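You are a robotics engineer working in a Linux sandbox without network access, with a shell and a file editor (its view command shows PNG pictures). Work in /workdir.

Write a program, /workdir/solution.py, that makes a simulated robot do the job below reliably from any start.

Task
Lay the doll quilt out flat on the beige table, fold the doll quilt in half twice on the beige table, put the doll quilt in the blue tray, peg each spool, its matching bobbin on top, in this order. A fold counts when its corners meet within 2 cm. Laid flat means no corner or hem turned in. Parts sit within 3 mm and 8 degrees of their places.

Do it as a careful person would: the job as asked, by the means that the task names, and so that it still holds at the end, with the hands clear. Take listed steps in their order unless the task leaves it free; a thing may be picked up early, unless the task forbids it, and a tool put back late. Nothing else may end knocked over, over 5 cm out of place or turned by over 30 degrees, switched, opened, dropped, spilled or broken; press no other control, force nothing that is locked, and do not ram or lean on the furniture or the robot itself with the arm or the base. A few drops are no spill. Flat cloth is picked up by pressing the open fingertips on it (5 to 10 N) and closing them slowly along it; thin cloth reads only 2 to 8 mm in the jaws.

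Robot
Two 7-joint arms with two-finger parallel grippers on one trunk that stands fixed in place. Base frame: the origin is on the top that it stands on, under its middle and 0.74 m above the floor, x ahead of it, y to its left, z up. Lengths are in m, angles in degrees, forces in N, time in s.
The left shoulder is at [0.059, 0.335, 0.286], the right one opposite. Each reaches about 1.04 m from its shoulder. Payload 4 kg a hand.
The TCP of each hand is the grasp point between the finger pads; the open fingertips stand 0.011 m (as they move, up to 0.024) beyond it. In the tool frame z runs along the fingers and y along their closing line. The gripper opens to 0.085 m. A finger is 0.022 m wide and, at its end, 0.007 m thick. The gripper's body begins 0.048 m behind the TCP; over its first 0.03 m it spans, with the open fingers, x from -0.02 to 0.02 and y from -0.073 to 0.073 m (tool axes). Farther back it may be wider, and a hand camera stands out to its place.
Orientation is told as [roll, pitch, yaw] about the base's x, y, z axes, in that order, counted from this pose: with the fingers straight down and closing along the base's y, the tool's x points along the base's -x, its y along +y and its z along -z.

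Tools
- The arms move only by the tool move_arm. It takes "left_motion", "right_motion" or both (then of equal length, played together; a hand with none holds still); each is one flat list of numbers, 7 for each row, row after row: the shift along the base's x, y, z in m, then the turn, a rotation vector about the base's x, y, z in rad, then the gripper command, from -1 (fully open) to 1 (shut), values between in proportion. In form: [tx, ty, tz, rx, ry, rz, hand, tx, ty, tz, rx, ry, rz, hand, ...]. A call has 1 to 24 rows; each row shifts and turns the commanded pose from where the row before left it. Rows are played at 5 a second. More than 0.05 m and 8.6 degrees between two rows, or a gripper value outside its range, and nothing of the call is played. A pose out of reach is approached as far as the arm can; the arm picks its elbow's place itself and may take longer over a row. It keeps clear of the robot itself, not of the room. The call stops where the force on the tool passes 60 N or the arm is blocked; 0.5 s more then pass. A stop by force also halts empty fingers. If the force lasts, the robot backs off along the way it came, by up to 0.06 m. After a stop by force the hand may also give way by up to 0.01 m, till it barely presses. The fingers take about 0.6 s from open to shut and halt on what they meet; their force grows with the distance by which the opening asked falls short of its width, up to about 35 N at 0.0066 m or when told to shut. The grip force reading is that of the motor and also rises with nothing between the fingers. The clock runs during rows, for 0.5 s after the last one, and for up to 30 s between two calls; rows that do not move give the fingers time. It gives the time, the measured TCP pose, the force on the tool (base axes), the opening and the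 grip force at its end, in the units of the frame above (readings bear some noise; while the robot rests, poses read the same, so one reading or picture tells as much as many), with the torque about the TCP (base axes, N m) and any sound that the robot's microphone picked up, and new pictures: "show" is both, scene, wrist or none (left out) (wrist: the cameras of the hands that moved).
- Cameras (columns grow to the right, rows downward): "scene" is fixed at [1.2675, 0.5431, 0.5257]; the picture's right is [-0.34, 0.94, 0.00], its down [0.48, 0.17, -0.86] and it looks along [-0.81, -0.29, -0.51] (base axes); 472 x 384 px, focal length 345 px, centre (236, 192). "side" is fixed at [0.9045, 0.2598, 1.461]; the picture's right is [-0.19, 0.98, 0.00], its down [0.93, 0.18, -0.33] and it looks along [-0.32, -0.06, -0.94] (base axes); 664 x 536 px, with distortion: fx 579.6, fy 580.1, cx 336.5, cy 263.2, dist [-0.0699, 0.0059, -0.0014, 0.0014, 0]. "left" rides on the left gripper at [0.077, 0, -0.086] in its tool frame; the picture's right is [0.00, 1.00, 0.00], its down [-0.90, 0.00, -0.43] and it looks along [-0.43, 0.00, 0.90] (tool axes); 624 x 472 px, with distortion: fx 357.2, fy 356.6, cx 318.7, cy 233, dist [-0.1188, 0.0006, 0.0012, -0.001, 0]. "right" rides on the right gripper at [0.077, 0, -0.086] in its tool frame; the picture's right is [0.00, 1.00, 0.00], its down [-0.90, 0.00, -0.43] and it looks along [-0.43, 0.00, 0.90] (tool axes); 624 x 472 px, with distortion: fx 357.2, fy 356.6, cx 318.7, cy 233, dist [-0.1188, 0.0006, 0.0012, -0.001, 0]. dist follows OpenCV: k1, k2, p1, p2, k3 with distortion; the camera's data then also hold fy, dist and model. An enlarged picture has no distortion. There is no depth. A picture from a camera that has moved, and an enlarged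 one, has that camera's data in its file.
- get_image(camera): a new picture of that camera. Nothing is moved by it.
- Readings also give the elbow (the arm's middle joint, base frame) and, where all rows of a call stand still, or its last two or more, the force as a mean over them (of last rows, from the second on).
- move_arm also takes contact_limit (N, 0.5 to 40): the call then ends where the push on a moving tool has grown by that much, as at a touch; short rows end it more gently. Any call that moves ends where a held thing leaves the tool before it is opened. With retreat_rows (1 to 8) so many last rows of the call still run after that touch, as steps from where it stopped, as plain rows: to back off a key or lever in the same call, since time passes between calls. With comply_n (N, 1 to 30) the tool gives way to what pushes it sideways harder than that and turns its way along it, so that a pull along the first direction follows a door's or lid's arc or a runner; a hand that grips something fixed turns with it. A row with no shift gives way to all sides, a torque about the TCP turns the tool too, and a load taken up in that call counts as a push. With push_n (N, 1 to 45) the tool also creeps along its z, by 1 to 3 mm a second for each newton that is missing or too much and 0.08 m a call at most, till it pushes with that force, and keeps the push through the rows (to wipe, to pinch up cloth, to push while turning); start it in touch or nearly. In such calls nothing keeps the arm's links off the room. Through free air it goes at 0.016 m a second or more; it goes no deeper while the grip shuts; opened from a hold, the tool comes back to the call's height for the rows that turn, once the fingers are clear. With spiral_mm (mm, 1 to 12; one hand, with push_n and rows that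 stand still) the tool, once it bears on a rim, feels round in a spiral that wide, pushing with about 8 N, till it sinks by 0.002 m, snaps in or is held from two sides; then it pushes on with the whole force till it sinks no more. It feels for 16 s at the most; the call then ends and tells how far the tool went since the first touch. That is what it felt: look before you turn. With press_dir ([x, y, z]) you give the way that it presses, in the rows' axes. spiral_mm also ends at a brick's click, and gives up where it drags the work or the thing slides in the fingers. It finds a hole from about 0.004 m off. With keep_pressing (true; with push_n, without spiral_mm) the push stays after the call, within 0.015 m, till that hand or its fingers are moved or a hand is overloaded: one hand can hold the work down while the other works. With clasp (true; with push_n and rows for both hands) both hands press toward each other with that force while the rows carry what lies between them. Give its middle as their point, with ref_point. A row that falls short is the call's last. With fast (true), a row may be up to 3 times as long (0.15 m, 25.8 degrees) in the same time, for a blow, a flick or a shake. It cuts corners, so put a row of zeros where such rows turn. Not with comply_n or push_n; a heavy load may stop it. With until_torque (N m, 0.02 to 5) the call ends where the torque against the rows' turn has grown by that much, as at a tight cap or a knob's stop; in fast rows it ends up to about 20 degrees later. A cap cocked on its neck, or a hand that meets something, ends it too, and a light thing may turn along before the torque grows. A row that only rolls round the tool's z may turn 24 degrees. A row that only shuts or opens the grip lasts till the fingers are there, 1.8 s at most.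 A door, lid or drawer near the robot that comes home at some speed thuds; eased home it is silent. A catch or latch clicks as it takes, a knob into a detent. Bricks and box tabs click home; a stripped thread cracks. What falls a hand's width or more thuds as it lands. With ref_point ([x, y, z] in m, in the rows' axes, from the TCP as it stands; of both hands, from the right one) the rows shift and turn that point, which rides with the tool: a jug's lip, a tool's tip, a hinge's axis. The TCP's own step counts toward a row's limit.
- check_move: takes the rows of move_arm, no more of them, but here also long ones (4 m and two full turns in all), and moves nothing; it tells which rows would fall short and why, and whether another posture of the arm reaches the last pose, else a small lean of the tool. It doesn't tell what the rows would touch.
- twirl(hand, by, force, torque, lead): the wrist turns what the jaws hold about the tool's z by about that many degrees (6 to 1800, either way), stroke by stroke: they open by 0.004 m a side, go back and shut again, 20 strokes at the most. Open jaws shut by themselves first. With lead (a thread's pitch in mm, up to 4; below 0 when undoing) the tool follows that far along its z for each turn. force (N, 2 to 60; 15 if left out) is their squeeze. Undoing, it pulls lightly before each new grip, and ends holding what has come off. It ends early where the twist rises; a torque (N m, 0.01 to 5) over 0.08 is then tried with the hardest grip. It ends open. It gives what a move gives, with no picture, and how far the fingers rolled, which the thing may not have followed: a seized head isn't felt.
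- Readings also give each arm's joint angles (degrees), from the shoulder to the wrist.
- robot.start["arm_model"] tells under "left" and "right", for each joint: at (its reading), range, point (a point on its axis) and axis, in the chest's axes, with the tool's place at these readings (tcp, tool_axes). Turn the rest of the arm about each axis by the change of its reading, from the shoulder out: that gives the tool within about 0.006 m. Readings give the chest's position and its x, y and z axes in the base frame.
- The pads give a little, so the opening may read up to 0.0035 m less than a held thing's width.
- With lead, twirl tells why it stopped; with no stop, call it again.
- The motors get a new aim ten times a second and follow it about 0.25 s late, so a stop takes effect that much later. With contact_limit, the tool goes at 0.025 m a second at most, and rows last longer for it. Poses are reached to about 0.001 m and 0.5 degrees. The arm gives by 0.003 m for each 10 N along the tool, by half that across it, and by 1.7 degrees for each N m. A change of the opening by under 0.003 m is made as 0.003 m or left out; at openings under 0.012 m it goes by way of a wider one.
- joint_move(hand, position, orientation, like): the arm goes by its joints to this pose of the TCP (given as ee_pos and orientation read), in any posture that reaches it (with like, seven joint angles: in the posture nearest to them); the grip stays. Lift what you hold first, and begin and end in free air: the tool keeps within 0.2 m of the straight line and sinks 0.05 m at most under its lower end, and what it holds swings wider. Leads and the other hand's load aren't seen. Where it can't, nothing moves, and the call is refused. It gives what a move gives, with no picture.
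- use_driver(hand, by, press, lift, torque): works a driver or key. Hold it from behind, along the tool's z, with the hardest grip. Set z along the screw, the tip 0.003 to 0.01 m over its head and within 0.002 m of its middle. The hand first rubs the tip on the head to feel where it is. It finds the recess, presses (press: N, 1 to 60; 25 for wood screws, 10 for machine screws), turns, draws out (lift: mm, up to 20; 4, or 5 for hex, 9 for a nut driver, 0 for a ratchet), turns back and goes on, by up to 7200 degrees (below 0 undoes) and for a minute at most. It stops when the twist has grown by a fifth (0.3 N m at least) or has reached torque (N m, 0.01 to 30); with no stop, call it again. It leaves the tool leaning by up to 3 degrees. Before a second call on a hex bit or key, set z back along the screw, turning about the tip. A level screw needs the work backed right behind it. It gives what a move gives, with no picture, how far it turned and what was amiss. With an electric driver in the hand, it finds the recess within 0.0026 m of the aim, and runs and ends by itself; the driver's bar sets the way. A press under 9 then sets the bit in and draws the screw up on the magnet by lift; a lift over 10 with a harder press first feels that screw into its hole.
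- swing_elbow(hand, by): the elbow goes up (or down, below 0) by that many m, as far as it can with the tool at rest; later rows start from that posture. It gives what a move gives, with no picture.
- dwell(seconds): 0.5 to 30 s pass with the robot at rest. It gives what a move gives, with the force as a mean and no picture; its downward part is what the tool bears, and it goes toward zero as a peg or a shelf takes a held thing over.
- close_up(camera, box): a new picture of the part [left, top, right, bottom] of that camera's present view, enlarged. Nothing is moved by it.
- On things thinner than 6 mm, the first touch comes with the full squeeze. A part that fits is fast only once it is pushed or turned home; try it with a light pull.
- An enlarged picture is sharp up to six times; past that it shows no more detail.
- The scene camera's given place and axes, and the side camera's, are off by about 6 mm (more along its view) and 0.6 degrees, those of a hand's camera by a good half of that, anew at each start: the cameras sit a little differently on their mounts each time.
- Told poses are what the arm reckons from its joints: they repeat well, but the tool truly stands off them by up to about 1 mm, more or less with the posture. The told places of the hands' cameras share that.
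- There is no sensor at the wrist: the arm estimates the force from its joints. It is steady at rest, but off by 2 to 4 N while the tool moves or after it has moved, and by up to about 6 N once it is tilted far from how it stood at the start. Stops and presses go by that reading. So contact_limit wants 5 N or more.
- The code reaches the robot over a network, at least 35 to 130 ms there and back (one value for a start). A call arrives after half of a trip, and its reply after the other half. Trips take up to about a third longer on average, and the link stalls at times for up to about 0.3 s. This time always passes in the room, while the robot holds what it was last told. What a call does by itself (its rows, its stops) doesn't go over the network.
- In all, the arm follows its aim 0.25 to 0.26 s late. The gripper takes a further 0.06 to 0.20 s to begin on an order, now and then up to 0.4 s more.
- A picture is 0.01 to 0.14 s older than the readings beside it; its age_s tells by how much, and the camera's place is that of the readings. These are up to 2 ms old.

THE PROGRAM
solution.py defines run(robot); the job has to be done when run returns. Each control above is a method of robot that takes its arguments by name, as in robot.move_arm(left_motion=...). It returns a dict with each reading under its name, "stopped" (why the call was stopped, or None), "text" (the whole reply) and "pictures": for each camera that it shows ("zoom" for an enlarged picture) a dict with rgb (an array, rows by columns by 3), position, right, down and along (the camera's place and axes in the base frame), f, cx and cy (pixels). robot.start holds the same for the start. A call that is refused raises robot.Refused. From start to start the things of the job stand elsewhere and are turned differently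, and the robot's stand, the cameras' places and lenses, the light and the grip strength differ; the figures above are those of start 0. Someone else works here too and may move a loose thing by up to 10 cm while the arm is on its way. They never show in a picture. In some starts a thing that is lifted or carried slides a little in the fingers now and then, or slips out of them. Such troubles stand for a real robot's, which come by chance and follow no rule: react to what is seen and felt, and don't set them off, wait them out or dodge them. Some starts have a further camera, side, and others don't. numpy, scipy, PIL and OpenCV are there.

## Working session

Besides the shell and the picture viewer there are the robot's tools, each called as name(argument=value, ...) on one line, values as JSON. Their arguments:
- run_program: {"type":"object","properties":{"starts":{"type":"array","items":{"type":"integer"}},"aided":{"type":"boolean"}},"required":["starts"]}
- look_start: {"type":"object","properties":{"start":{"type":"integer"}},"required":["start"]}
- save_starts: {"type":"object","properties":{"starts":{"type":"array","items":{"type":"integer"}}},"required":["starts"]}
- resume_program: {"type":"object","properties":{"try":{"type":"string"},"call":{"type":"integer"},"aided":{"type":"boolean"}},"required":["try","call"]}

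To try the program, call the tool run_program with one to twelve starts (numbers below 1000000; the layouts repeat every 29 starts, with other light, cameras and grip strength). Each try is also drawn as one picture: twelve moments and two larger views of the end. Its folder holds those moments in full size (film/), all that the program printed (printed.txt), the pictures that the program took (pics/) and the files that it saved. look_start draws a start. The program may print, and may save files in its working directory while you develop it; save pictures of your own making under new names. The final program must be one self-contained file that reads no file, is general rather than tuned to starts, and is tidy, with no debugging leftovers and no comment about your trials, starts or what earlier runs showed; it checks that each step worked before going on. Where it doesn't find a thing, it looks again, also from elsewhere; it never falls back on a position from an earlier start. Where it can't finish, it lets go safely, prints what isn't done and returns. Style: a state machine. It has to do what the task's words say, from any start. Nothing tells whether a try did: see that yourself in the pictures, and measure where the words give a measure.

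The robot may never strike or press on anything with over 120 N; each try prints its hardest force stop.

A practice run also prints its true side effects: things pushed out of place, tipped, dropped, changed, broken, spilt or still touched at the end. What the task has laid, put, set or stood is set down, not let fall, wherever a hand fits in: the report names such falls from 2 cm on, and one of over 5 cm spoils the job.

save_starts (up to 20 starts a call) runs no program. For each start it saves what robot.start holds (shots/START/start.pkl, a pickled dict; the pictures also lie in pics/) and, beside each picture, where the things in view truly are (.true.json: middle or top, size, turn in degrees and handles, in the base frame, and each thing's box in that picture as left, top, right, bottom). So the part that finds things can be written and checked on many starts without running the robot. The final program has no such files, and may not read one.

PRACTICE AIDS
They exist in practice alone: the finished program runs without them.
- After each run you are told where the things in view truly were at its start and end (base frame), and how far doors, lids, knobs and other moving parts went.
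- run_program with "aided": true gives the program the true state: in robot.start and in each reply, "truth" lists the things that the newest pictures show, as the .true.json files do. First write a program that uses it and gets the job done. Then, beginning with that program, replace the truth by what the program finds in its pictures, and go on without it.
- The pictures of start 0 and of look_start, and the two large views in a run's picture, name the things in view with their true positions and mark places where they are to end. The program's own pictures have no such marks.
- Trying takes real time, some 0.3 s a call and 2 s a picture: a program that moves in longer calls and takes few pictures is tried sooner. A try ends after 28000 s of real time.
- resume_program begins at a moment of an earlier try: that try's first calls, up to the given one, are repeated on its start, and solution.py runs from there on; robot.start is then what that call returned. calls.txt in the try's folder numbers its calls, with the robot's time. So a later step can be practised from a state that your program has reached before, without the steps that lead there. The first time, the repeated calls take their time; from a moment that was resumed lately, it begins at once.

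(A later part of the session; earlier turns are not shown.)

View /workdir/view/a.png

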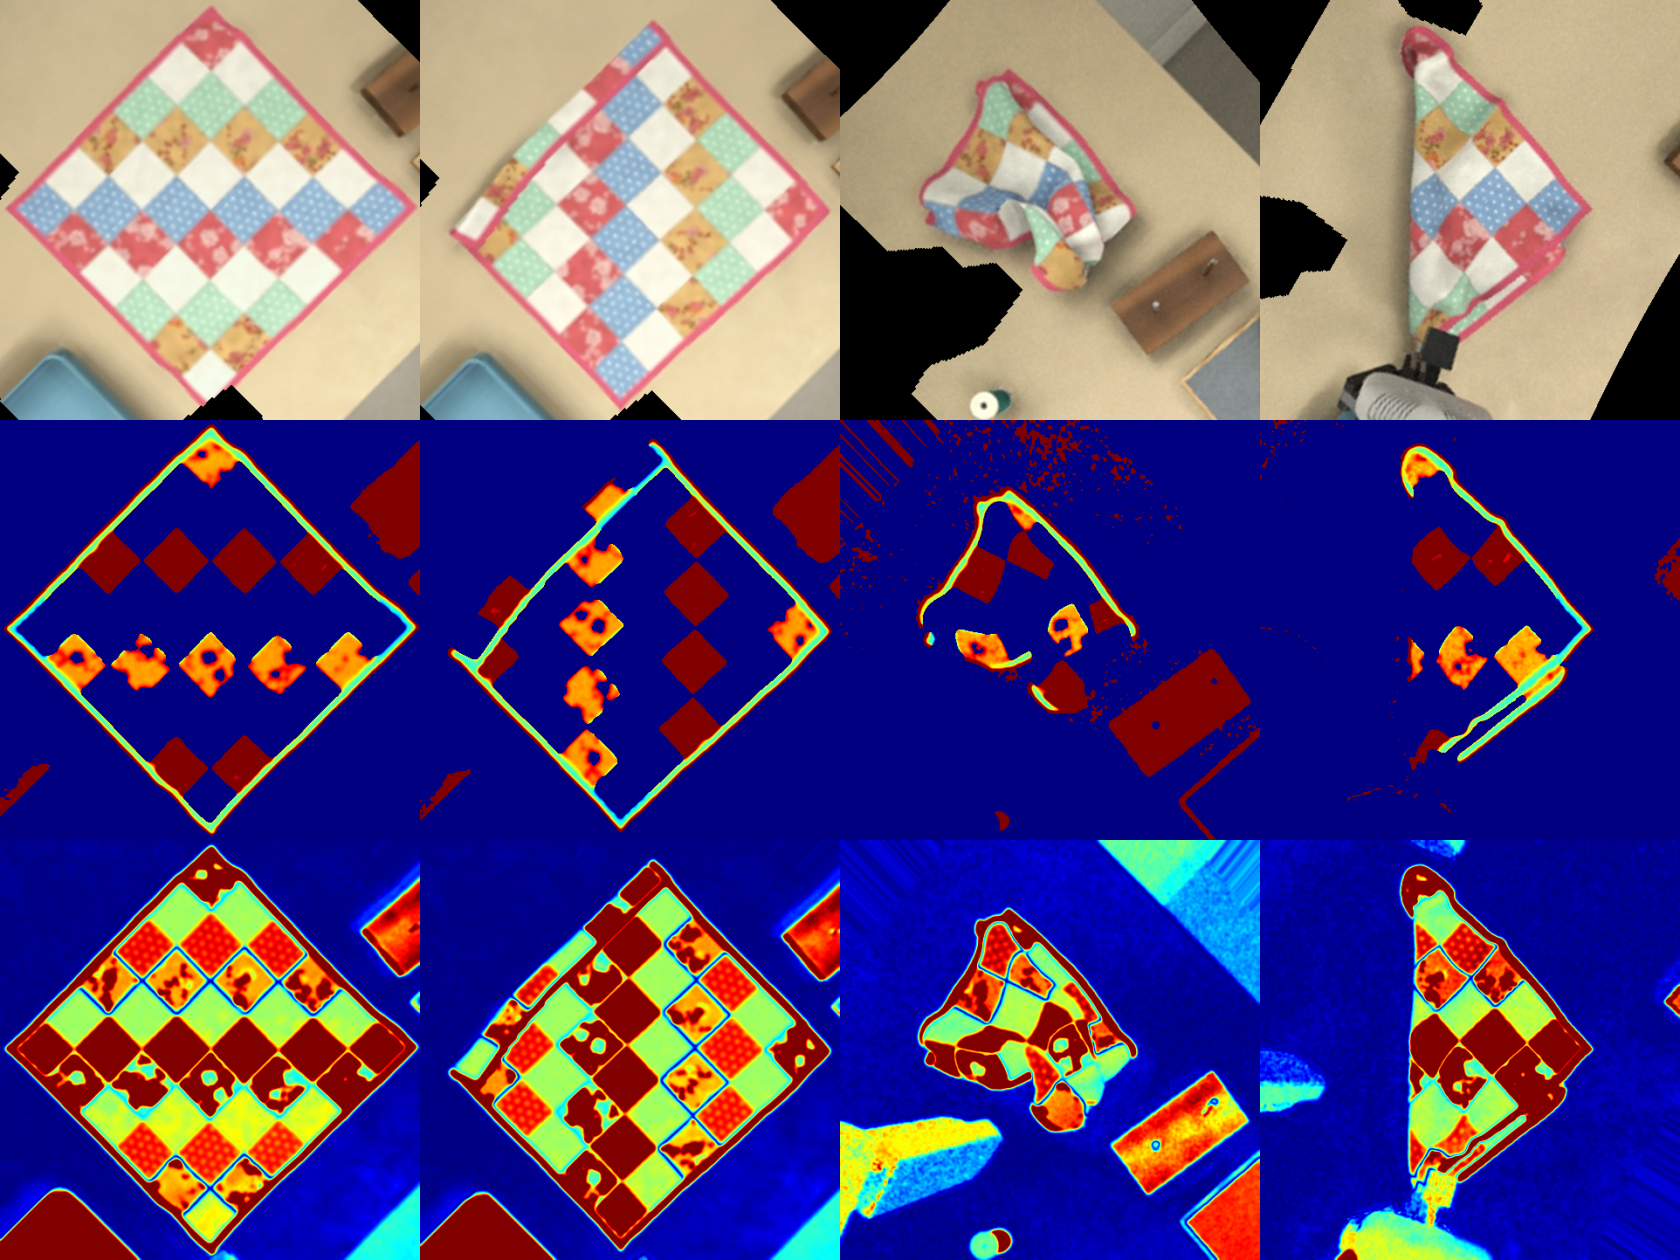

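```bash
cd /workdir; cat dev/e3.py | head -50; echo -----; cat dev/e6.py; grep -A3 'view 2\|view 4' runs/013_start5/log.txt
```

```text
def run(robot):
    b=Bot2(robot); sid=start_id(robot)
    C,c=b.Q(); d=unit((c-C[3])[:2]); g=C[3,:2]+d*0.02
    pinch(b,'left',g,ang(d)-90)
    b.mv('left',dict(p=at(g,0.12)),dict(p=[0.45,0.5,0.47]),dict(p=[0.38,0.1,0.47],yaw=180),dict(p=[0.38,0.15,0.33]),dict(p=[0.36,0.47,0.05])); b.rep('laid',['left'])
    look(b,'right',np.array([0.38,0.25]),-135,'1')
    C,c=b.Q(); d=unit((c-C[1])[:2]); g=C[1,:2]+d*0.04
    pinch(b,'right',g,easy_yaw('right',g,ang(d)))
    L=np.linalg.norm((b.pos('left')-b.pos('right'))[:2]); log('span',L)
    pl,pr=b.pos('left'),b.pos('right')
    m=np.array([0.45,0.26]);u=dirn(90)*L/2
    def both(m,z,**k): return dict(p=at(m+u,z),**k),dict(p=at(m-u,z),**k)
    W=[(dict(p=at(pl,0.27)),dict(p=at(pr,0.27))),both(np.array([0.53,0.26]),0.27),both(np.array([0.33,0.26]),0.04)]
    b.move({'left':[w[0] for w in W],'right':[w[1] for w in W]},step=0.035); b.rep('tri')
    b.mv('left',dict(gap=0.06),dict(),dict(),dict(p=at(b.pos('left'),0.12)))
    look(b,'left',np.array([0.42,0.26]),150,'2')
    C,c=b.Q(); k=0 if C[0,2]>C[2,2] else 2
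    d=unit((c-C[k])[:2]); g=C[k,:2]+d*0.036
    pinch(b,'left',g,easy_yaw('left',g,ang(d)))
    pl,pr=b.pos('left'),b.pos('right')
    u=dirn(90)*0.105
    W=[(dict(p=at(pl,0.15)),dict(p=at(pr,0.15))),both(np.array([0.42,0.2]),0.36),both(np.array([0.55,0.2]),0.33)]
    b.move({'left':[w[0] for w in W],'right':[w[1] for w in W]},step=0.035); b.rep('hang')
    b.pic('scene',tag='3')
    e=np.array([0.28,0.2]); l,r=both(e,0.035); l['yaw']=easy_yaw('left',e+u,-45); r['yaw']=easy_yaw('right',e-u,45)
    b.move({'left':[l],'right':[r]},step=0.03); b.rep('flat')
    b.move({h:[dict(gap=0.06),dict(),dict(),dict(p=at(b.pos(h),0.12))] for h in('left','right')}); b.rep('released')
    b.mv('right',dict(p=[0.4,-0.2,0.25]))
    look(b,'left',np.array([0.42,0.2]),150,'4'); b.rep('end')
-----
U,V=dirn(45),dirn(135); M=np.array([0.44,0.18])
def grab(b,spec,w=0.05,first=0.004,side=0.018):
    G={h:c+e*(first+w/2)+s*side for h,(c,e,s) in spec.items()}
    Y={h:easy_yaw(h,G[h],ang(e)-90) for h,(c,e,s) in spec.items()}
    pinch2(b,G,Y,{h:e*w/2 for h,(c,e,s) in spec.items()},w)
def view(b,tag):
    b.mv('left',dict(p=[0.48,0.5,0.25]))
    look(b,'right',M,-135,tag,0.4); b.rep('view '+tag)
    C,c=b.Q(); return C[:,:2],c[:2]
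def letgo(b,hs,d):
    b.move({h:[dict(gap=0.06),dict(),dict(),dict(p=at(b.pos(h)[:2]+d*0.02,0.11))] for h in hs}); b.rep('released',hs)
def run(robot):
    b=Bot2(robot)
    S=np.linalg.norm(b.pos('left')-b.pos('right'))
    def both(v,z): m=M+V*v; return dict(p=at(m+U*S/2,z),yaw=-135),dict(p=at(m-U*S/2,z),yaw=-135)
    pair(b,[both(-0.15,0.37),both(-0.21,0.35),both(-0.18,0.29),both(0.08,0.06),both(0.113,0.036)],0.03); b.rep('flat')
    b.pic('scene',tag='1')
    letgo(b,HS,V)
    C,c=view(b,'2')
    A,B,A2,B2=C[0],C[1],C[3],C[2]
    e=unit(B-A); s=unit(A2+B2-A-B)
    grab(b,{'left':(A,s,e),'right':(B,s,-e)})
    P={h:b.pos(h)[:2] for h in HS}; T={'left':A2+e*0.018-s*0.05,'right':B2-e*0.018-s*0.05}
    pair(b,[tuple(dict(p=at(P[h]+(T[h]-P[h])*f,z)) for h in HS) for f,z in((0.0,0.05),(0.15,0.10),(0.5,0.145),(0.85,0.07),(1,0.04))],0.03); b.rep('folded')
    b.pic('scene',tag='3')
    letgo(b,HS,s)
    C,c=view(b,'4')
    # second fold with one hand
    A=(C[0]+C[3])/2; B=(C[1]+C[2])/2; e=unit(B-A); n=np.array([-e[1],e[0]]); n*=np.sign(n@(c-A))
    b.mv('right',dict(p=[0.4,-0.2,0.25]))
    grab(b,{'left':(A+n*0.08,e,n)},side=0)
    P=b.pos('left')[:2]; T=B+n*0.08-e*0.05
    b.mv('left',*[dict(p=at(P+(T-P)*f,z)) for f,z in((0.0,0.05),(0.15,0.10),(0.5,0.145),(0.85,0.075),(1,0.045))],step=0.03); b.rep('folded')
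    b.pic('scene',tag='5')
    letgo(b,['left'],e)
    C,c=view(b,'6')
[view 2] t=60.4 real=41 stop=None
     Q [[0.677, 0.17, 0.001], [0.439, -0.066, 0.008], [0.203, 0.168, 0.001], [0.441, 0.401, 0.003]] 1.0 0.008
[touch] t=64.5 real=45 stop=stopped in row 4 (left hand): the force on the tool changed by as much
     left [0.5485, 0.2741, 0.0221] [0.1, 0.0, -135.2] F [-0.1, -1.8, -0.9] gap 0.0496 0.4 [10.9, 45.4, 7.2, 97.2, -8.4, 37.8, -44.0]
--
[view 4] t=86.3 real=97 stop=None
     Q [[0.609, 0.236, 0.001], [0.368, 0.002, 0.009], [0.361, 0.001, 0.001], [0.602, 0.236, 0.001]] 0.5 0.015
[touch] t=93.7 real=104 stop=stopped in row 4 (left hand): the force on the tool changed by as much
     left [0.428, 0.1775, 0.0205] [-0.1, 0.0, 134.1] F [0.4, -0.7, -0.3] gap 0.0605 0.2 [15.9, 39.4, -9.2, 115.6, 13.6, 26.0, 10.5]
```

```bash
cd /workdir; ls; ls src dev; wc -l src/*; cat src/a_core.py
```

```text
__pycache__
dev
pics
runs
shots
solution.py
src
start0
view
dev:
build.sh
dbg.py
e1.py
e10.py
e11.py
e12.py
e13.py
e2.py
e3.py
e4.py
e5.py
e6.py
e7.py
e8.py
e9.py
ld.py
lib0.py
lib1.py
map.py
mont.py
r_peg.py
summ.py
summ2.py
t_cal.py
t_cal2.py
t_cal3.py
t_cl.py
t_hold.py
t_parts.py

src:
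a_core.py
b_vision.py
c_things.py
d_parts.py
  247 src/a_core.py
  199 src/b_vision.py
  161 src/c_things.py
  250 src/d_parts.py
  857 total
"""Lay out the doll quilt, fold it twice, put it in the tray, then peg the spools and bobbins.

Lengths are in metres and angles in degrees, in the robot's base frame. A hand's pose is its
TCP, a yaw, and a tilt: the level vector along which the fingers lean off straight down. The
hand's camera sits on the side opposite to the yaw's direction.
"""
from dataclasses import dataclass

import cv2
import numpy as np
from scipy import ndimage
from scipy.spatial.transform import Rotation

HANDS = ("left", "right")
SHOULDER = {"left": np.array([0.06, 0.33, 0.286]), "right": np.array([0.06, -0.33, 0.286])}
UPPER_ARM, FOREARM, WRIST_TO_TCP = 0.421, 0.314, 0.309
FULL_GAP = 0.085
CAMERA_IN_TOOL = np.array([0.077, 0.0, -0.086])
CAMERA_PITCH = 25.5
FINGER_OUTLINE = np.array([[0.0081, 0.050, 0.011], [0.0081, 0.043, 0.011],
                           [-0.0115, 0.043, 0.011], [-0.0115, 0.043, -0.015]])

# The table that carries the robot: U runs along it, V across it away from its front edge.
TABLE_YAW = 45.0
U = np.array([np.cos(np.radians(TABLE_YAW)), np.sin(np.radians(TABLE_YAW))])
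V = np.array([-U[1], U[0]])
TABLE_U, TABLE_V = (-0.53, 0.89), (-0.464, 0.336)
TABLE_RGB = np.array([198.0, 180.0, 143.0])


class Mishap(Exception):
    """A step went wrong; the hands let go and the step is tried afresh."""


# ---------------------------------------------------------------------------- geometry

def norm(v):
    return float(np.linalg.norm(v))


def unit(v):
    return np.asarray(v, float) / max(norm(v), 1e-9)


def heading(v):
    return float(np.degrees(np.arctan2(v[1], v[0])))


def along(angle):
    return np.array([np.cos(np.radians(angle)), np.sin(np.radians(angle))])


def across(v):
    return np.array([-v[1], v[0]])


def wrap(angle):
    return (angle + 180.0) % 360.0 - 180.0


def at(xy, z):
    return np.array([xy[0], xy[1], z], float)


def on_table(points, margin=0.0):
    u, v = points[..., :2] @ U, points[..., :2] @ V
    return ((u > TABLE_U[0] + margin) & (u < TABLE_U[1] - margin)
            & (v > TABLE_V[0] + margin) & (v < TABLE_V[1] - margin))


@dataclass
class Rect:
    centre: np.ndarray
    angle: float
    size: tuple

    @property
    def axes(self):
        return np.array([along(self.angle), along(self.angle + 90)])

    def distance(self, points):
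        """Distance of points from the outline, below zero inside."""
        over = abs((points[..., :2] - self.centre) @ self.axes.T) - np.array(self.size) / 2
        return np.linalg.norm(np.maximum(over, 0), axis=-1) + np.minimum(over.max(-1), 0)

    def grid(self, step):
        a, b = (np.linspace(-s / 2, s / 2, int(s / step) + 2) for s in self.size)
        return self.centre + np.stack(np.meshgrid(a, b), -1).reshape(-1, 2) @ self.axes


# ---------------------------------------------------------------------------- arms

def tool_axes(yaw, tilt=(0.0, 0.0)):
    lean = Rotation.from_rotvec(np.radians([tilt[1], -tilt[0], 0.0]))
    return (lean * Rotation.from_euler("z", yaw, degrees=True)).as_matrix() @ np.diag([-1.0, 1.0, -1.0])


def leaning(yaw, lean):
    """The tilt that turns the hand about its closing line, bringing the camera over the tips."""
    return -lean * along(yaw)


def easy_yaw(hand, xy):
    """The yaw that leaves the last joint in the middle of its range."""
    return heading(np.asarray(xy)[:2] - SHOULDER[hand][:2]) + 180.0


def in_reach(hand, p, yaw, tilt):
    """Whether the arm takes this pose with its elbow up and room left in its joints."""
    fingers = tool_axes(yaw, tilt)[:, 2]
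    wrist = p - WRIST_TO_TCP * fingers - SHOULDER[hand]
    far, out = norm(wrist), norm(wrist[:2])
    if not 0.27 < far < 0.712 or out < 0.2 or abs(wrap(yaw - easy_yaw(hand, p))) > 150:
        return False
    slope = np.arctan2(wrist[2], out) - np.arccos((far**2 + FOREARM**2 - UPPER_ARM**2) / (2 * far * FOREARM))
    forearm = at(unit(wrist[:2]) * np.cos(slope), np.sin(slope))
    return bool(forearm @ fingers > np.cos(np.radians(106)))


def reaching_tilt(hand, p):
    """The least lean, away from the shoulder or toward it, that brings p within reach."""
    yaw = easy_yaw(hand, p)
    for lean in sorted(range(-30, 60), key=abs):
        if in_reach(hand, p, yaw, leaning(yaw, lean)):
            return leaning(yaw, lean)
    return leaning(yaw, 45.0)


def tip_reach(gap):
    """How far the fingertips stand beyond the TCP."""
    return float(np.interp(gap, [0.0, 0.04, 0.06, 0.08, FULL_GAP], [0.0245, 0.024, 0.0205, 0.014, 0.011]))


def hand_boxes(gap):
    """The hand as boxes (middle, half size) in the tool frame; the fingers come first."""
    tip, half = tip_reach(gap), gap / 2
    boxes = []
    for side in (-1, 1):
        boxes += [((0, side * (half + 0.004), tip - 0.007), (0.011, 0.004, 0.007)),
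                  ((0, side * (half + 0.008), tip - 0.026), (0.011, 0.008, 0.012)),
                  ((0, side * (half + 0.012), tip - 0.050), (0.018, 0.020, 0.012))]
    boxes += [((0, 0, -0.066), (0.02, 0.052 + half / 2, 0.018)),
              ((0, 0, -0.19), (0.045, 0.05, 0.11)),
              ((0.072, 0, -0.105), (0.028, 0.045, 0.022))]
    return np.array(boxes, float)


def clearance(p, axes, gap, points):
    """The least distance between the hand in this pose and any of the points."""
    if not len(points):
        return 1.0
    boxes = hand_boxes(gap)
    over = abs(((points - p) @ axes)[:, None] - boxes[:, 0]) - boxes[:, 1]
    return float((np.linalg.norm(np.maximum(over, 0), axis=-1) + np.minimum(over.max(-1), 0)).min())


def grip_command(gap):
    return float(np.clip(1 - 2 * gap / FULL_GAP, -1, 1))


class Arms:
    """Moves the two hands through way points and keeps their latest readings."""

    def __init__(self, robot):
        self.robot = robot
        self.read = robot.start
        self.grip = {h: grip_command(self.gap(h)) for h in HANDS}

    def pos(self, hand):
        return np.array(self.read[hand + "_ee_pos"], float)

    def axes(self, hand):
        turn = Rotation.from_euler("xyz", self.read[hand + "_orientation"], degrees=True)
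        return turn.as_matrix() @ tool_axes(0.0)

    def gap(self, hand):
        return self.read[hand + "_finger_gap"]

    def joints(self, hand):
        return self.read[hand + "_joint angles"]

    def pose(self, hand):
        """[x, y, z, yaw, tilt x, tilt y], the yaw counted as the last joint is wound."""
        p, axes = self.pos(hand), self.axes(hand)
        tilt = unit(axes[:2, 2]) * np.degrees(np.arccos(np.clip(-axes[2, 2], -1, 1)))
        yaw = heading((tool_axes(0.0) @ tool_axes(0.0, tilt).T @ axes)[:, 1]) - 90
        wound = easy_yaw(hand, p) + self.joints(hand)[6] * (-1 if hand == "left" else 1)
        return np.array([*p, wound + wrap(yaw - wound), *tilt])

    def play(self, rows, may_stop=False, **options):
        """Plays rows for one hand or both; tells whether they were cut short."""
        for first in range(0, len(next(iter(rows.values()))), 24):
            part = {h: np.array(r[first:first + 24], float) for h, r in rows.items()}
            self.read = self.robot.move_arm(**{h + "_motion": r.ravel().tolist() for h, r in part.items()}, **options)
            self.grip.update({h: r[-1, 6] for h, r in part.items()})
            if self.read["stopped"]:
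                if may_stop or "contact_limit" in options:
                    return True
                raise Mishap(self.read["stopped"])
        return False

    def move(self, ways, step=0.045, **options):
        """Takes hands through way points: dicts with any of p, yaw, tilt and gap.

        What a way point leaves out stays as it is; the tilt "reach" is the least that serves.
        """
        now = {h: self.pose(h) for h in ways}
        axes = {h: self.axes(h) for h in ways}
        grip = dict(self.grip)
        rows = {h: [] for h in ways}
        for leg in zip(*ways.values()):
            change, count = {}, 1
            for hand, way in zip(ways, leg):
                p = np.array(way.get("p", now[hand][:3]), float)
                middle = easy_yaw(hand, p)
                yaw = middle + wrap(way["yaw"] - middle) if "yaw" in way else now[hand][3]
                tilt = way.get("tilt", now[hand][4:])
                tilt = reaching_tilt(hand, p) if isinstance(tilt, str) else tilt
                change[hand] = np.array([*p, yaw, *tilt]) - now[hand]
                if "gap" in way:
                    grip[hand] = grip_command(way["gap"])
                count = max(count, int(np.ceil(norm(change[hand][:3]) / step - 1e-6)),
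                            int(np.ceil(norm(change[hand][3:]) / 7.7)))
            for hand in ways:
                for _ in range(count):
                    now[hand] = now[hand] + change[hand] / count
                    turned = tool_axes(now[hand][3], now[hand][4:])
                    turn = Rotation.from_matrix(turned @ axes[hand].T).as_rotvec()
                    rows[hand].append([*change[hand][:3] / count, *turn, grip[hand]])
                    axes[hand] = turned
        return self.play(rows, **options)

    def go(self, hand, *ways, **options):
        return self.move({hand: ways}, **options)

    def travel(self, hand, p, yaw, tilt, height=0.15, **way):
        """Goes to a pose by rising first, crossing no lower than height, then sinking."""
        here, ways = self.pos(hand), []
        if norm(here[:2] - p[:2]) > 0.02 and here[2] < height - 0.01:
            ways.append(dict(p=at(here, height)))
        ways.append(dict(p=at(p, max(p[2], height)), yaw=yaw, tilt=tilt, **way))
        if p[2] < height:
            ways.append(dict(p=p))
        self.go(hand, *ways)

    def set_gap(self, hands, gap):
        self.move({h: [dict(gap=gap)] * 3 for h in hands})
```

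```bash
cd /workdir; cat src/b_vision.py src/c_things.py
```

```text
# ---------------------------------------------------------------------------- cameras

def sample(image, xy):
    """Reads an image between its pixels, at an array of (column, row) pairs."""
    flat = np.asarray(xy, np.float32).reshape(-1, 2)
    padded = np.resize(flat, (-(-len(flat) // 1024), 1024, 2))
    values = cv2.remap(image, padded, None, cv2.INTER_LINEAR, borderMode=cv2.BORDER_REPLICATE)
    return values.reshape(-1, *image.shape[2:])[:len(flat)].reshape(*np.shape(xy)[:-1], *image.shape[2:])


def hsv(rgb):
    """Hue in degrees, saturation, and brightness as a share of the table's."""
    h, s, v = cv2.cvtColor(np.asarray(rgb, np.float32).reshape(-1, 1, 3), cv2.COLOR_RGB2HSV).T
    return tuple(c.reshape(np.shape(rgb)[:-1]) for c in (h, s, v / TABLE_RGB[0]))


def chroma(rgb):
    return rgb / np.maximum(rgb.sum(-1, keepdims=True), 1.0)


def disc(radius):
    return cv2.getStructuringElement(cv2.MORPH_ELLIPSE, (2 * int(radius) + 1,) * 2)


def morph(mask, operation, radius):
    return cv2.morphologyEx(mask.astype(np.uint8), operation, disc(max(radius, 1))) > 0


@dataclass
class Plan:
    """A picture redrawn as seen from straight above, true to scale at one height."""
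    points: np.ndarray
    rgb: np.ndarray
    seen: np.ndarray
    step: float

    def xy(self, pixels):
        return self.points[0, 0, :2] + np.asarray(pixels, float) * self.step

    def pixel(self, xy):
        return (np.asarray(xy)[..., :2] - self.points[0, 0, :2]) / self.step


class View:
    """A hand camera's picture, with its colours balanced on the table's."""

    def __init__(self, picture, tcp, tool, gap, mount, cast):
        self.picture, self.tcp, self.tool, self.gap, self.mount = picture, tcp, tool, gap, mount
        self.axes = np.array([picture[k] for k in ("right", "down", "along")], float)
        self.focal = np.array([picture["f"], picture.get("fy", picture["f"])])
        self.middle = np.array([picture["cx"], picture["cy"]])
        self.rgb = picture["rgb"].astype(np.float32)
        self.cast = self.table_colour(cast)
        self.rgb *= (TABLE_RGB / self.cast).astype(np.float32)

    @property
    def origin(self):
        return np.array(self.picture["position"]) + self.tool @ self.mount

    def bearings(self, points):
        local = (points - self.origin) @ self.axes.T
        return local[..., :2] / np.maximum(local[..., 2:], 1e-3)

    def pixels(self, points):
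        n = np.clip(self.bearings(points), -1.3, 1.3)
        k1, k2, p1, p2, k3 = self.picture.get("dist", [0.0] * 5)
        x, y, r2 = n[..., 0], n[..., 1], (n**2).sum(-1)
        radial = 1 + r2 * (k1 + r2 * (k2 + r2 * k3))
        bent = np.stack([x * radial + 2 * p1 * x * y + p2 * (r2 + 2 * x * x),
                         y * radial + 2 * p2 * x * y + p1 * (r2 + 2 * y * y)], -1)
        return bent * self.focal + self.middle

    def colours(self, points):
        return sample(self.rgb, self.pixels(points))

    def sees(self, points):
        """Which points lie in the picture and aren't behind the camera's own fingers."""
        corners = np.array(np.meshgrid([-1, 1], [-1, 1], [-1, 1])).reshape(3, -1).T
        hidden = np.zeros((600, 600), np.uint8)
        for middle, half in hand_boxes(self.gap)[:7]:
            outline = self.bearings(self.tcp + (middle + corners * (half + 0.0015)) @ self.tool.T)
            cv2.fillConvexPoly(hidden, cv2.convexHull((outline * 200 + 300).astype(np.int32)), 255)
        n, px = self.bearings(points), self.pixels(points)
        inside = ((px > 1) & (px < np.array(self.rgb.shape[1::-1]) - 2) & (abs(n) < 1.2)).all(-1)
        return inside & (sample(hidden, np.clip(n, -1.4, 1.4) * 200 + 300) == 0)

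    def table_colour(self, cast):
        """The table's colour in this picture; cast is what it was in the camera's last one."""
        ground = self.grid(self.origin[:2], 1.2 * self.origin[2], 0.0, self.origin[2] / 40)
        colours = self.colours(ground[self.sees(ground) & on_table(ground, 0.01)])
        if cast is None:
            cast = np.median(colours, 0)
        for tolerance in (0.03, 0.015):
            alike = colours[np.linalg.norm(chroma(colours) - chroma(cast), axis=-1) < tolerance]
            if len(alike) > 150:
                cast = np.median(alike, 0)
        return cast

    @staticmethod
    def grid(centre, half, z, step):
        ticks = np.arange(-half, half + step / 2, step)
        x, y = np.meshgrid(centre[0] + ticks, centre[1] + ticks)
        return np.stack([x, y, np.full_like(x, z)], -1)

    def plan(self, centre, half, z, step):
        points = self.grid(centre, half, z, step)
        return Plan(points, self.colours(points), self.sees(points), step)

    def slide(self, point, z):
        """Where the line of sight through a point meets another height."""
        ray = point - self.origin
        return self.origin + ray * (z - self.origin[2]) / ray[2]


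def fit_mount(view):
    """How far the camera sits from its told place, found from the outline of the open fingers."""
    edge, outward = [], []
    for side in (-1, 1):
        corners = view.tcp + (FINGER_OUTLINE * [1, side, 1]) @ view.tool.T
        for a, b in zip(corners, corners[1:]):
            edge += [a + (b - a) * t for t in np.linspace(0.2, 0.8, 10)]
            outward += [side * across(unit(view.pixels(b) - view.pixels(a)))] * 10
    edge, outward = np.array(edge), np.array(outward)
    light = cv2.GaussianBlur(view.rgb.max(2), (0, 0), 0.8)

    def contrast(shifts_mm, width):
        pixels = view.pixels(edge - (0.001 * shifts_mm @ view.tool.T)[..., None, :])
        step = sample(light, pixels + outward * width) - sample(light, pixels - outward * width)
        return np.sqrt(np.maximum(step, 0) + 5).mean(-1)

    shifts = np.array(np.meshgrid(*[np.arange(-14, 14.1, 0.7)] * 3)).reshape(3, -1).T
    best = shifts[contrast(shifts, 1.5).argmax()]
    fine = best + shifts[abs(shifts).max(1) < 7.1] / 6
    return view.mount + 0.001 * fine[contrast(fine, 0.7).argmax()]


def triangulate(sightings):
    """The point nearest to the lines of sight (view, point), and by how much they miss it."""
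    flats = [np.eye(3) - np.outer(*[unit(p - view.origin)] * 2) for view, p in sightings]
    point = np.linalg.solve(sum(flats), sum(f @ p for f, (_, p) in zip(flats, sightings)))
    return point, max(norm(f @ (point - p)) for f, (_, p) in zip(flats, sightings))


def fit_rect(plan, mask, size, least):
    """The rectangle of this size that best covers the mask, or None if it fills under least of it."""
    weight = np.where(plan.seen, np.where(mask, 1.0, -0.5), 0.0).astype(np.float32)
    reach = int(np.hypot(*size) / 2 / plan.step) + 4
    offsets = View.grid((0, 0), reach * plan.step, 0, plan.step)

    def best_at(angle):
        depth = Rect(np.zeros(2), angle, size).distance(offsets) / plan.step
        kernel = (1.5 * np.clip(0.5 - depth, 0, 1) - 0.5 * np.clip(3.5 - depth, 0, 1)).astype(np.float32)
        fit = cv2.filter2D(weight, -1, kernel, borderType=cv2.BORDER_CONSTANT)
        _, score, _, pixel = cv2.minMaxLoc(fit)
        return score, angle, pixel

    _, angle, _ = max(map(best_at, range(0, 180, 6)))
    _, angle, pixel = max(map(best_at, np.arange(angle - 4, angle + 5)))
    rect = Rect(plan.xy(pixel), float(angle), size)
    filled = (mask & plan.seen & (rect.distance(plan.points) < 0)).sum() * plan.step**2
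    return rect if filled > least * size[0] * size[1] else None


class Eyes:
    """Takes pictures with the hand cameras; the first few of each also calibrate it."""

    def __init__(self, arms):
        self.arms = arms
        self.mounts = {h: [] for h in HANDS}
        self.cast = {}

    def look(self, hand):
        picture = self.arms.robot.get_image(camera=hand)["pictures"][hand]
        view = View(picture, self.arms.pos(hand), self.arms.axes(hand), self.arms.gap(hand),
                    np.zeros(3), self.cast.get(hand))
        self.cast[hand] = view.cast
        if len(self.mounts[hand]) < 5 and view.gap > FULL_GAP - 0.001:
            self.mounts[hand].append(fit_mount(view))
            log('mount', hand, self.mounts[hand][-1].round(4))  #DBG
        if self.mounts[hand]:
            view.mount = np.median(self.mounts[hand], 0)
        keep(view, hand)  #DBG
        return view

    def look_down(self, hand, xy, height, yaw=None):
        """Brings the camera over a spot, with open fingers, and takes a picture."""
        yaw = easy_yaw(hand, xy) if yaw is None else yaw
        for lean in (CAMERA_PITCH, 30, 20, 35, 15, 40, 10, 45, 5, 50):
            tilt = leaning(yaw, lean)
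            p = at(xy, height) - tool_axes(yaw, tilt) @ CAMERA_IN_TOOL
            if in_reach(hand, p, yaw, tilt):
                break
        else:
            p = at(xy, height) - tool_axes(yaw, leaning(yaw, CAMERA_PITCH)) @ CAMERA_IN_TOOL
            tilt = reaching_tilt(hand, p)
        self.arms.travel(hand, p, yaw, tilt, height=min(p[2], 0.15), gap=FULL_GAP)
        return self.look(hand)


# ---------------------------------------------------------------------------- rigid things

TRAY_SIZE, TRAY_RIM = (0.245, 0.245), 0.04
BOARD_SIZE, BOARD_TOP = (0.19, 0.11), 0.008
STAND_SIZE, STAND_TOP = (0.14, 0.07), 0.021
PEG_OFFSET, PEG_TOP, PEG_CHAMFER = 0.034, 0.083, 0.002
RADIUS = {"spool": 0.014, "bobbin": 0.010}
HEIGHT = {"spool": 0.044, "bobbin": 0.012}
HOLE_RADIUS = 0.0034
HUE = {"teal": 178.0, "orange": 22.0}


@dataclass
class Part:
    """A spool or bobbin. top is the middle of its upper face, or of its ridge if it is askew."""
    kind: str
    colour: str
    top: np.ndarray
    lies_along: float = None

    @property
    def upright(self):
        return self.lies_along is None

    def body(self):
        """Points on its surface."""
        ring = np.array([along(a) for a in range(0, 360, 30)]) * RADIUS[self.kind]
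        if not self.upright and self.kind == "spool":
            ring = Rect(np.zeros(2), self.lies_along, (HEIGHT["spool"], 2 * RADIUS["spool"])).grid(0.007)
        return np.array([at(self.top[:2] + r, z) for r in ring for z in np.arange(self.top[2], 0, -0.006)])


def thread_masks(rgb):
    h, s, v = hsv(rgb)
    return {"teal": (abs(h - HUE["teal"]) < 17) & (s > 0.42) & (v > 0.15),
            "orange": (abs(h - HUE["orange"]) < 8) & (s > 0.68) & (v > 0.35)}


def find_tray(view, near, half=0.3):
    plan = view.plan(near, half, TRAY_RIM, 0.002)
    h, s, _ = hsv(plan.rgb)
    blue = morph((abs(h - 203) < 14) & (s > 0.25) & plan.seen, cv2.MORPH_OPEN, 1)
    labels, count = ndimage.label(morph(blue, cv2.MORPH_CLOSE, 2))
    if not count:
        return None
    blue = ndimage.binary_fill_holes(labels == 1 + np.bincount(labels.ravel())[1:].argmax())
    return fit_rect(plan, blue, TRAY_SIZE, 0.45)


def find_stand(view, near, half=0.3):
    plan = view.plan(near, half, STAND_TOP, 0.002 if half > 0.15 else 0.001)
    h, s, v = hsv(plan.rgb)
    return fit_rect(plan, (abs(h - 21) < 10) & (s > 0.3) & (s < 0.7) & (v < 0.85), STAND_SIZE, 0.55)


def find_board(view, near, half=0.3):
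    plan = view.plan(near, half, BOARD_TOP, 0.002)
    h, s, v = hsv(plan.rgb)
    felt = ((abs(h - 215) < 50) | (s < 0.06)) & (s < 0.3) & (v < 0.85) & on_table(plan.points)
    return fit_rect(plan, felt, BOARD_SIZE, 0.6)


def peg_places(stand):
    return [stand.centre + side * PEG_OFFSET * along(stand.angle) for side in (-1, 1)]


def find_peg_tip(view, near):
    """The bright tip of a bare peg, seen against the brown stand."""
    plan = view.plan(near, 0.012, PEG_TOP - PEG_CHAMFER, 0.0002)
    blue = cv2.GaussianBlur(plan.rgb[..., 2], (0, 0), 1.5)
    labels, count = ndimage.label(blue > np.median(blue) + 32)
    for label in range(1, count + 1):
        rows, columns = np.nonzero(labels == label)
        middle, radius = cv2.minEnclosingCircle(np.c_[columns, rows].astype(np.float32))
        if 0.0018 < radius * plan.step < 0.0034 and len(rows) > 1.8 * radius**2:
            return plan.xy(middle)
    return None


def fit_face(view, guess, radii, spread, rise=0.0):
    """Fits level, concentric circles to the edges in the picture.

    Their middle is sought within spread of the guess, and within rise of its height. Gives the
    middle and the share of the outer circle along which there is an edge.
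    """
    rays = np.array([at(along(a), 0) for a in range(0, 360, 10)])
    width = max(0.0004, norm(guess - view.origin) / view.focal[0])
    inner, outer = (np.concatenate([rays * (r + side * width) for r in radii]) for side in (-1, 1))

    def edges(middles):
        a, b = (view.colours(middles[..., None, :] + ring) for ring in (inner, outer))
        return np.linalg.norm(a - b, axis=-1) / (a.max(-1) + b.max(-1) + 30)

    for step, half, up in ((0.0006, spread, rise), (0.00015, 0.00075, min(rise, 0.0015))):
        heights = guess[2] + np.linspace(-up, up, 2 * int(up / step / 3) + 1)
        middles = np.concatenate([View.grid(view.slide(guess, z), half, z, step).reshape(-1, 3) for z in heights])
        guess = middles[np.sqrt(edges(middles)).mean(-1).argmax()]
    return guess, float((edges(guess)[:len(rays)] > 0.07).mean())


def spool_colour(view, top):
    """The thread's colour, or None where the spool's side doesn't show."""
    facing = heading(view.origin - top)
    side = np.array([top + at(0.0125 * along(facing + a), -depth)
                     for a in range(-40, 41, 20) for depth in np.arange(0.012, 0.04, 0.003)])
    shares = {name: (mask & view.sees(side)).mean() for name, mask in thread_masks(view.colours(side)).items()}
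    name = max(shares, key=shares.get)
    return name if shares[name] > 0.2 else None


def find_upright(view, kind, near, half, z):
    """Parts of one kind whose upper face, a plain disc with a dark hole, is at about height z."""
    plan = view.plan(near, half, z, 0.001 if half > 0.05 else 0.0005)
    light = plan.rgb.max(2) + 10
    dark = 1 - (cv2.GaussianBlur(light, (0, 0), 0.0016 / plan.step) / cv2.GaussianBlur(light, (0, 0), 0.0045 / plan.step))
    spots = (dark > 0.1) & (dark == cv2.dilate(dark, disc(0.005 / plan.step))) & plan.seen
    ring = np.array([at(along(a), 0) * r * RADIUS[kind] for a in range(0, 360, 20) for r in (0.6, 0.7)])
    parts = []
    for spot in plan.points[spots & on_table(plan.points, -0.02)]:
        face = view.colours(spot + ring)
        usual = np.median(face, 0)
        h, s, v = hsv(usual)
        colour = next((name for name, hue in HUE.items() if abs(wrap(h - hue)) < 14), None)
        fits = (s < 0.17 and v > 0.85) if kind == "spool" else (colour and s > 0.17 and v > 0.4)
        if not fits or np.percentile(np.linalg.norm(face - usual, axis=1), 85) > 0.13 * norm(usual):
            continue
        top, share = fit_face(view, spot, (RADIUS[kind], HOLE_RADIUS), 0.0012, 0.012)
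        top = view.slide(top, z)
        if share > 0.7:
            parts.append(Part(kind, spool_colour(view, top) if kind == "spool" else colour, top))
    return parts


def find_askew(view, near, half, upright):
    """Patches of thread colour that no upright part accounts for: parts that lie or lean."""
    plan = view.plan(near, half, 0.014, 0.001)
    parts = []
    for colour, mask in thread_masks(plan.rgb).items():
        mask = morph(morph(mask & plan.seen, cv2.MORPH_CLOSE, 2), cv2.MORPH_OPEN, 3)
        labels, count = ndimage.label(ndimage.binary_fill_holes(mask & on_table(plan.points, -0.02)))
        for label in range(1, count + 1):
            points = plan.points[labels == label]
            middle, size, angle = cv2.minAreaRect(points[:, :2].astype(np.float32) * 1000)
            middle, length, width = np.array(middle) / 1000, max(size) / 1000, min(size) / 1000
            angle += 90 * (size[1] > size[0])
            shadows = [view.slide(p.top - [0, 0, drop * HEIGHT[p.kind]], 0.014)[:2]
                       for p in upright for drop in (0, 0.5, 1)]
            if any(norm(middle - s) < 0.016 for s in shadows) or len(points) * 1e-6 < 0.65 * length * width:
                continue
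            if 0.031 < length < 0.046 and 0.021 < width < 0.032:
                parts.append(Part("spool", colour, at(middle, 2 * RADIUS["spool"]), angle))
            elif 0.016 < length < 0.029 and 0.009 < width < 0.024:
                parts.append(Part("bobbin", colour, at(middle, 0.018), angle + 90))
    return parts


def find_parts(view, near, half):
    upright = [part for kind in RADIUS for part in find_upright(view, kind, near, half, HEIGHT[kind] + BOARD_TOP / 2)]
    return upright + find_askew(view, near, half, upright)
```

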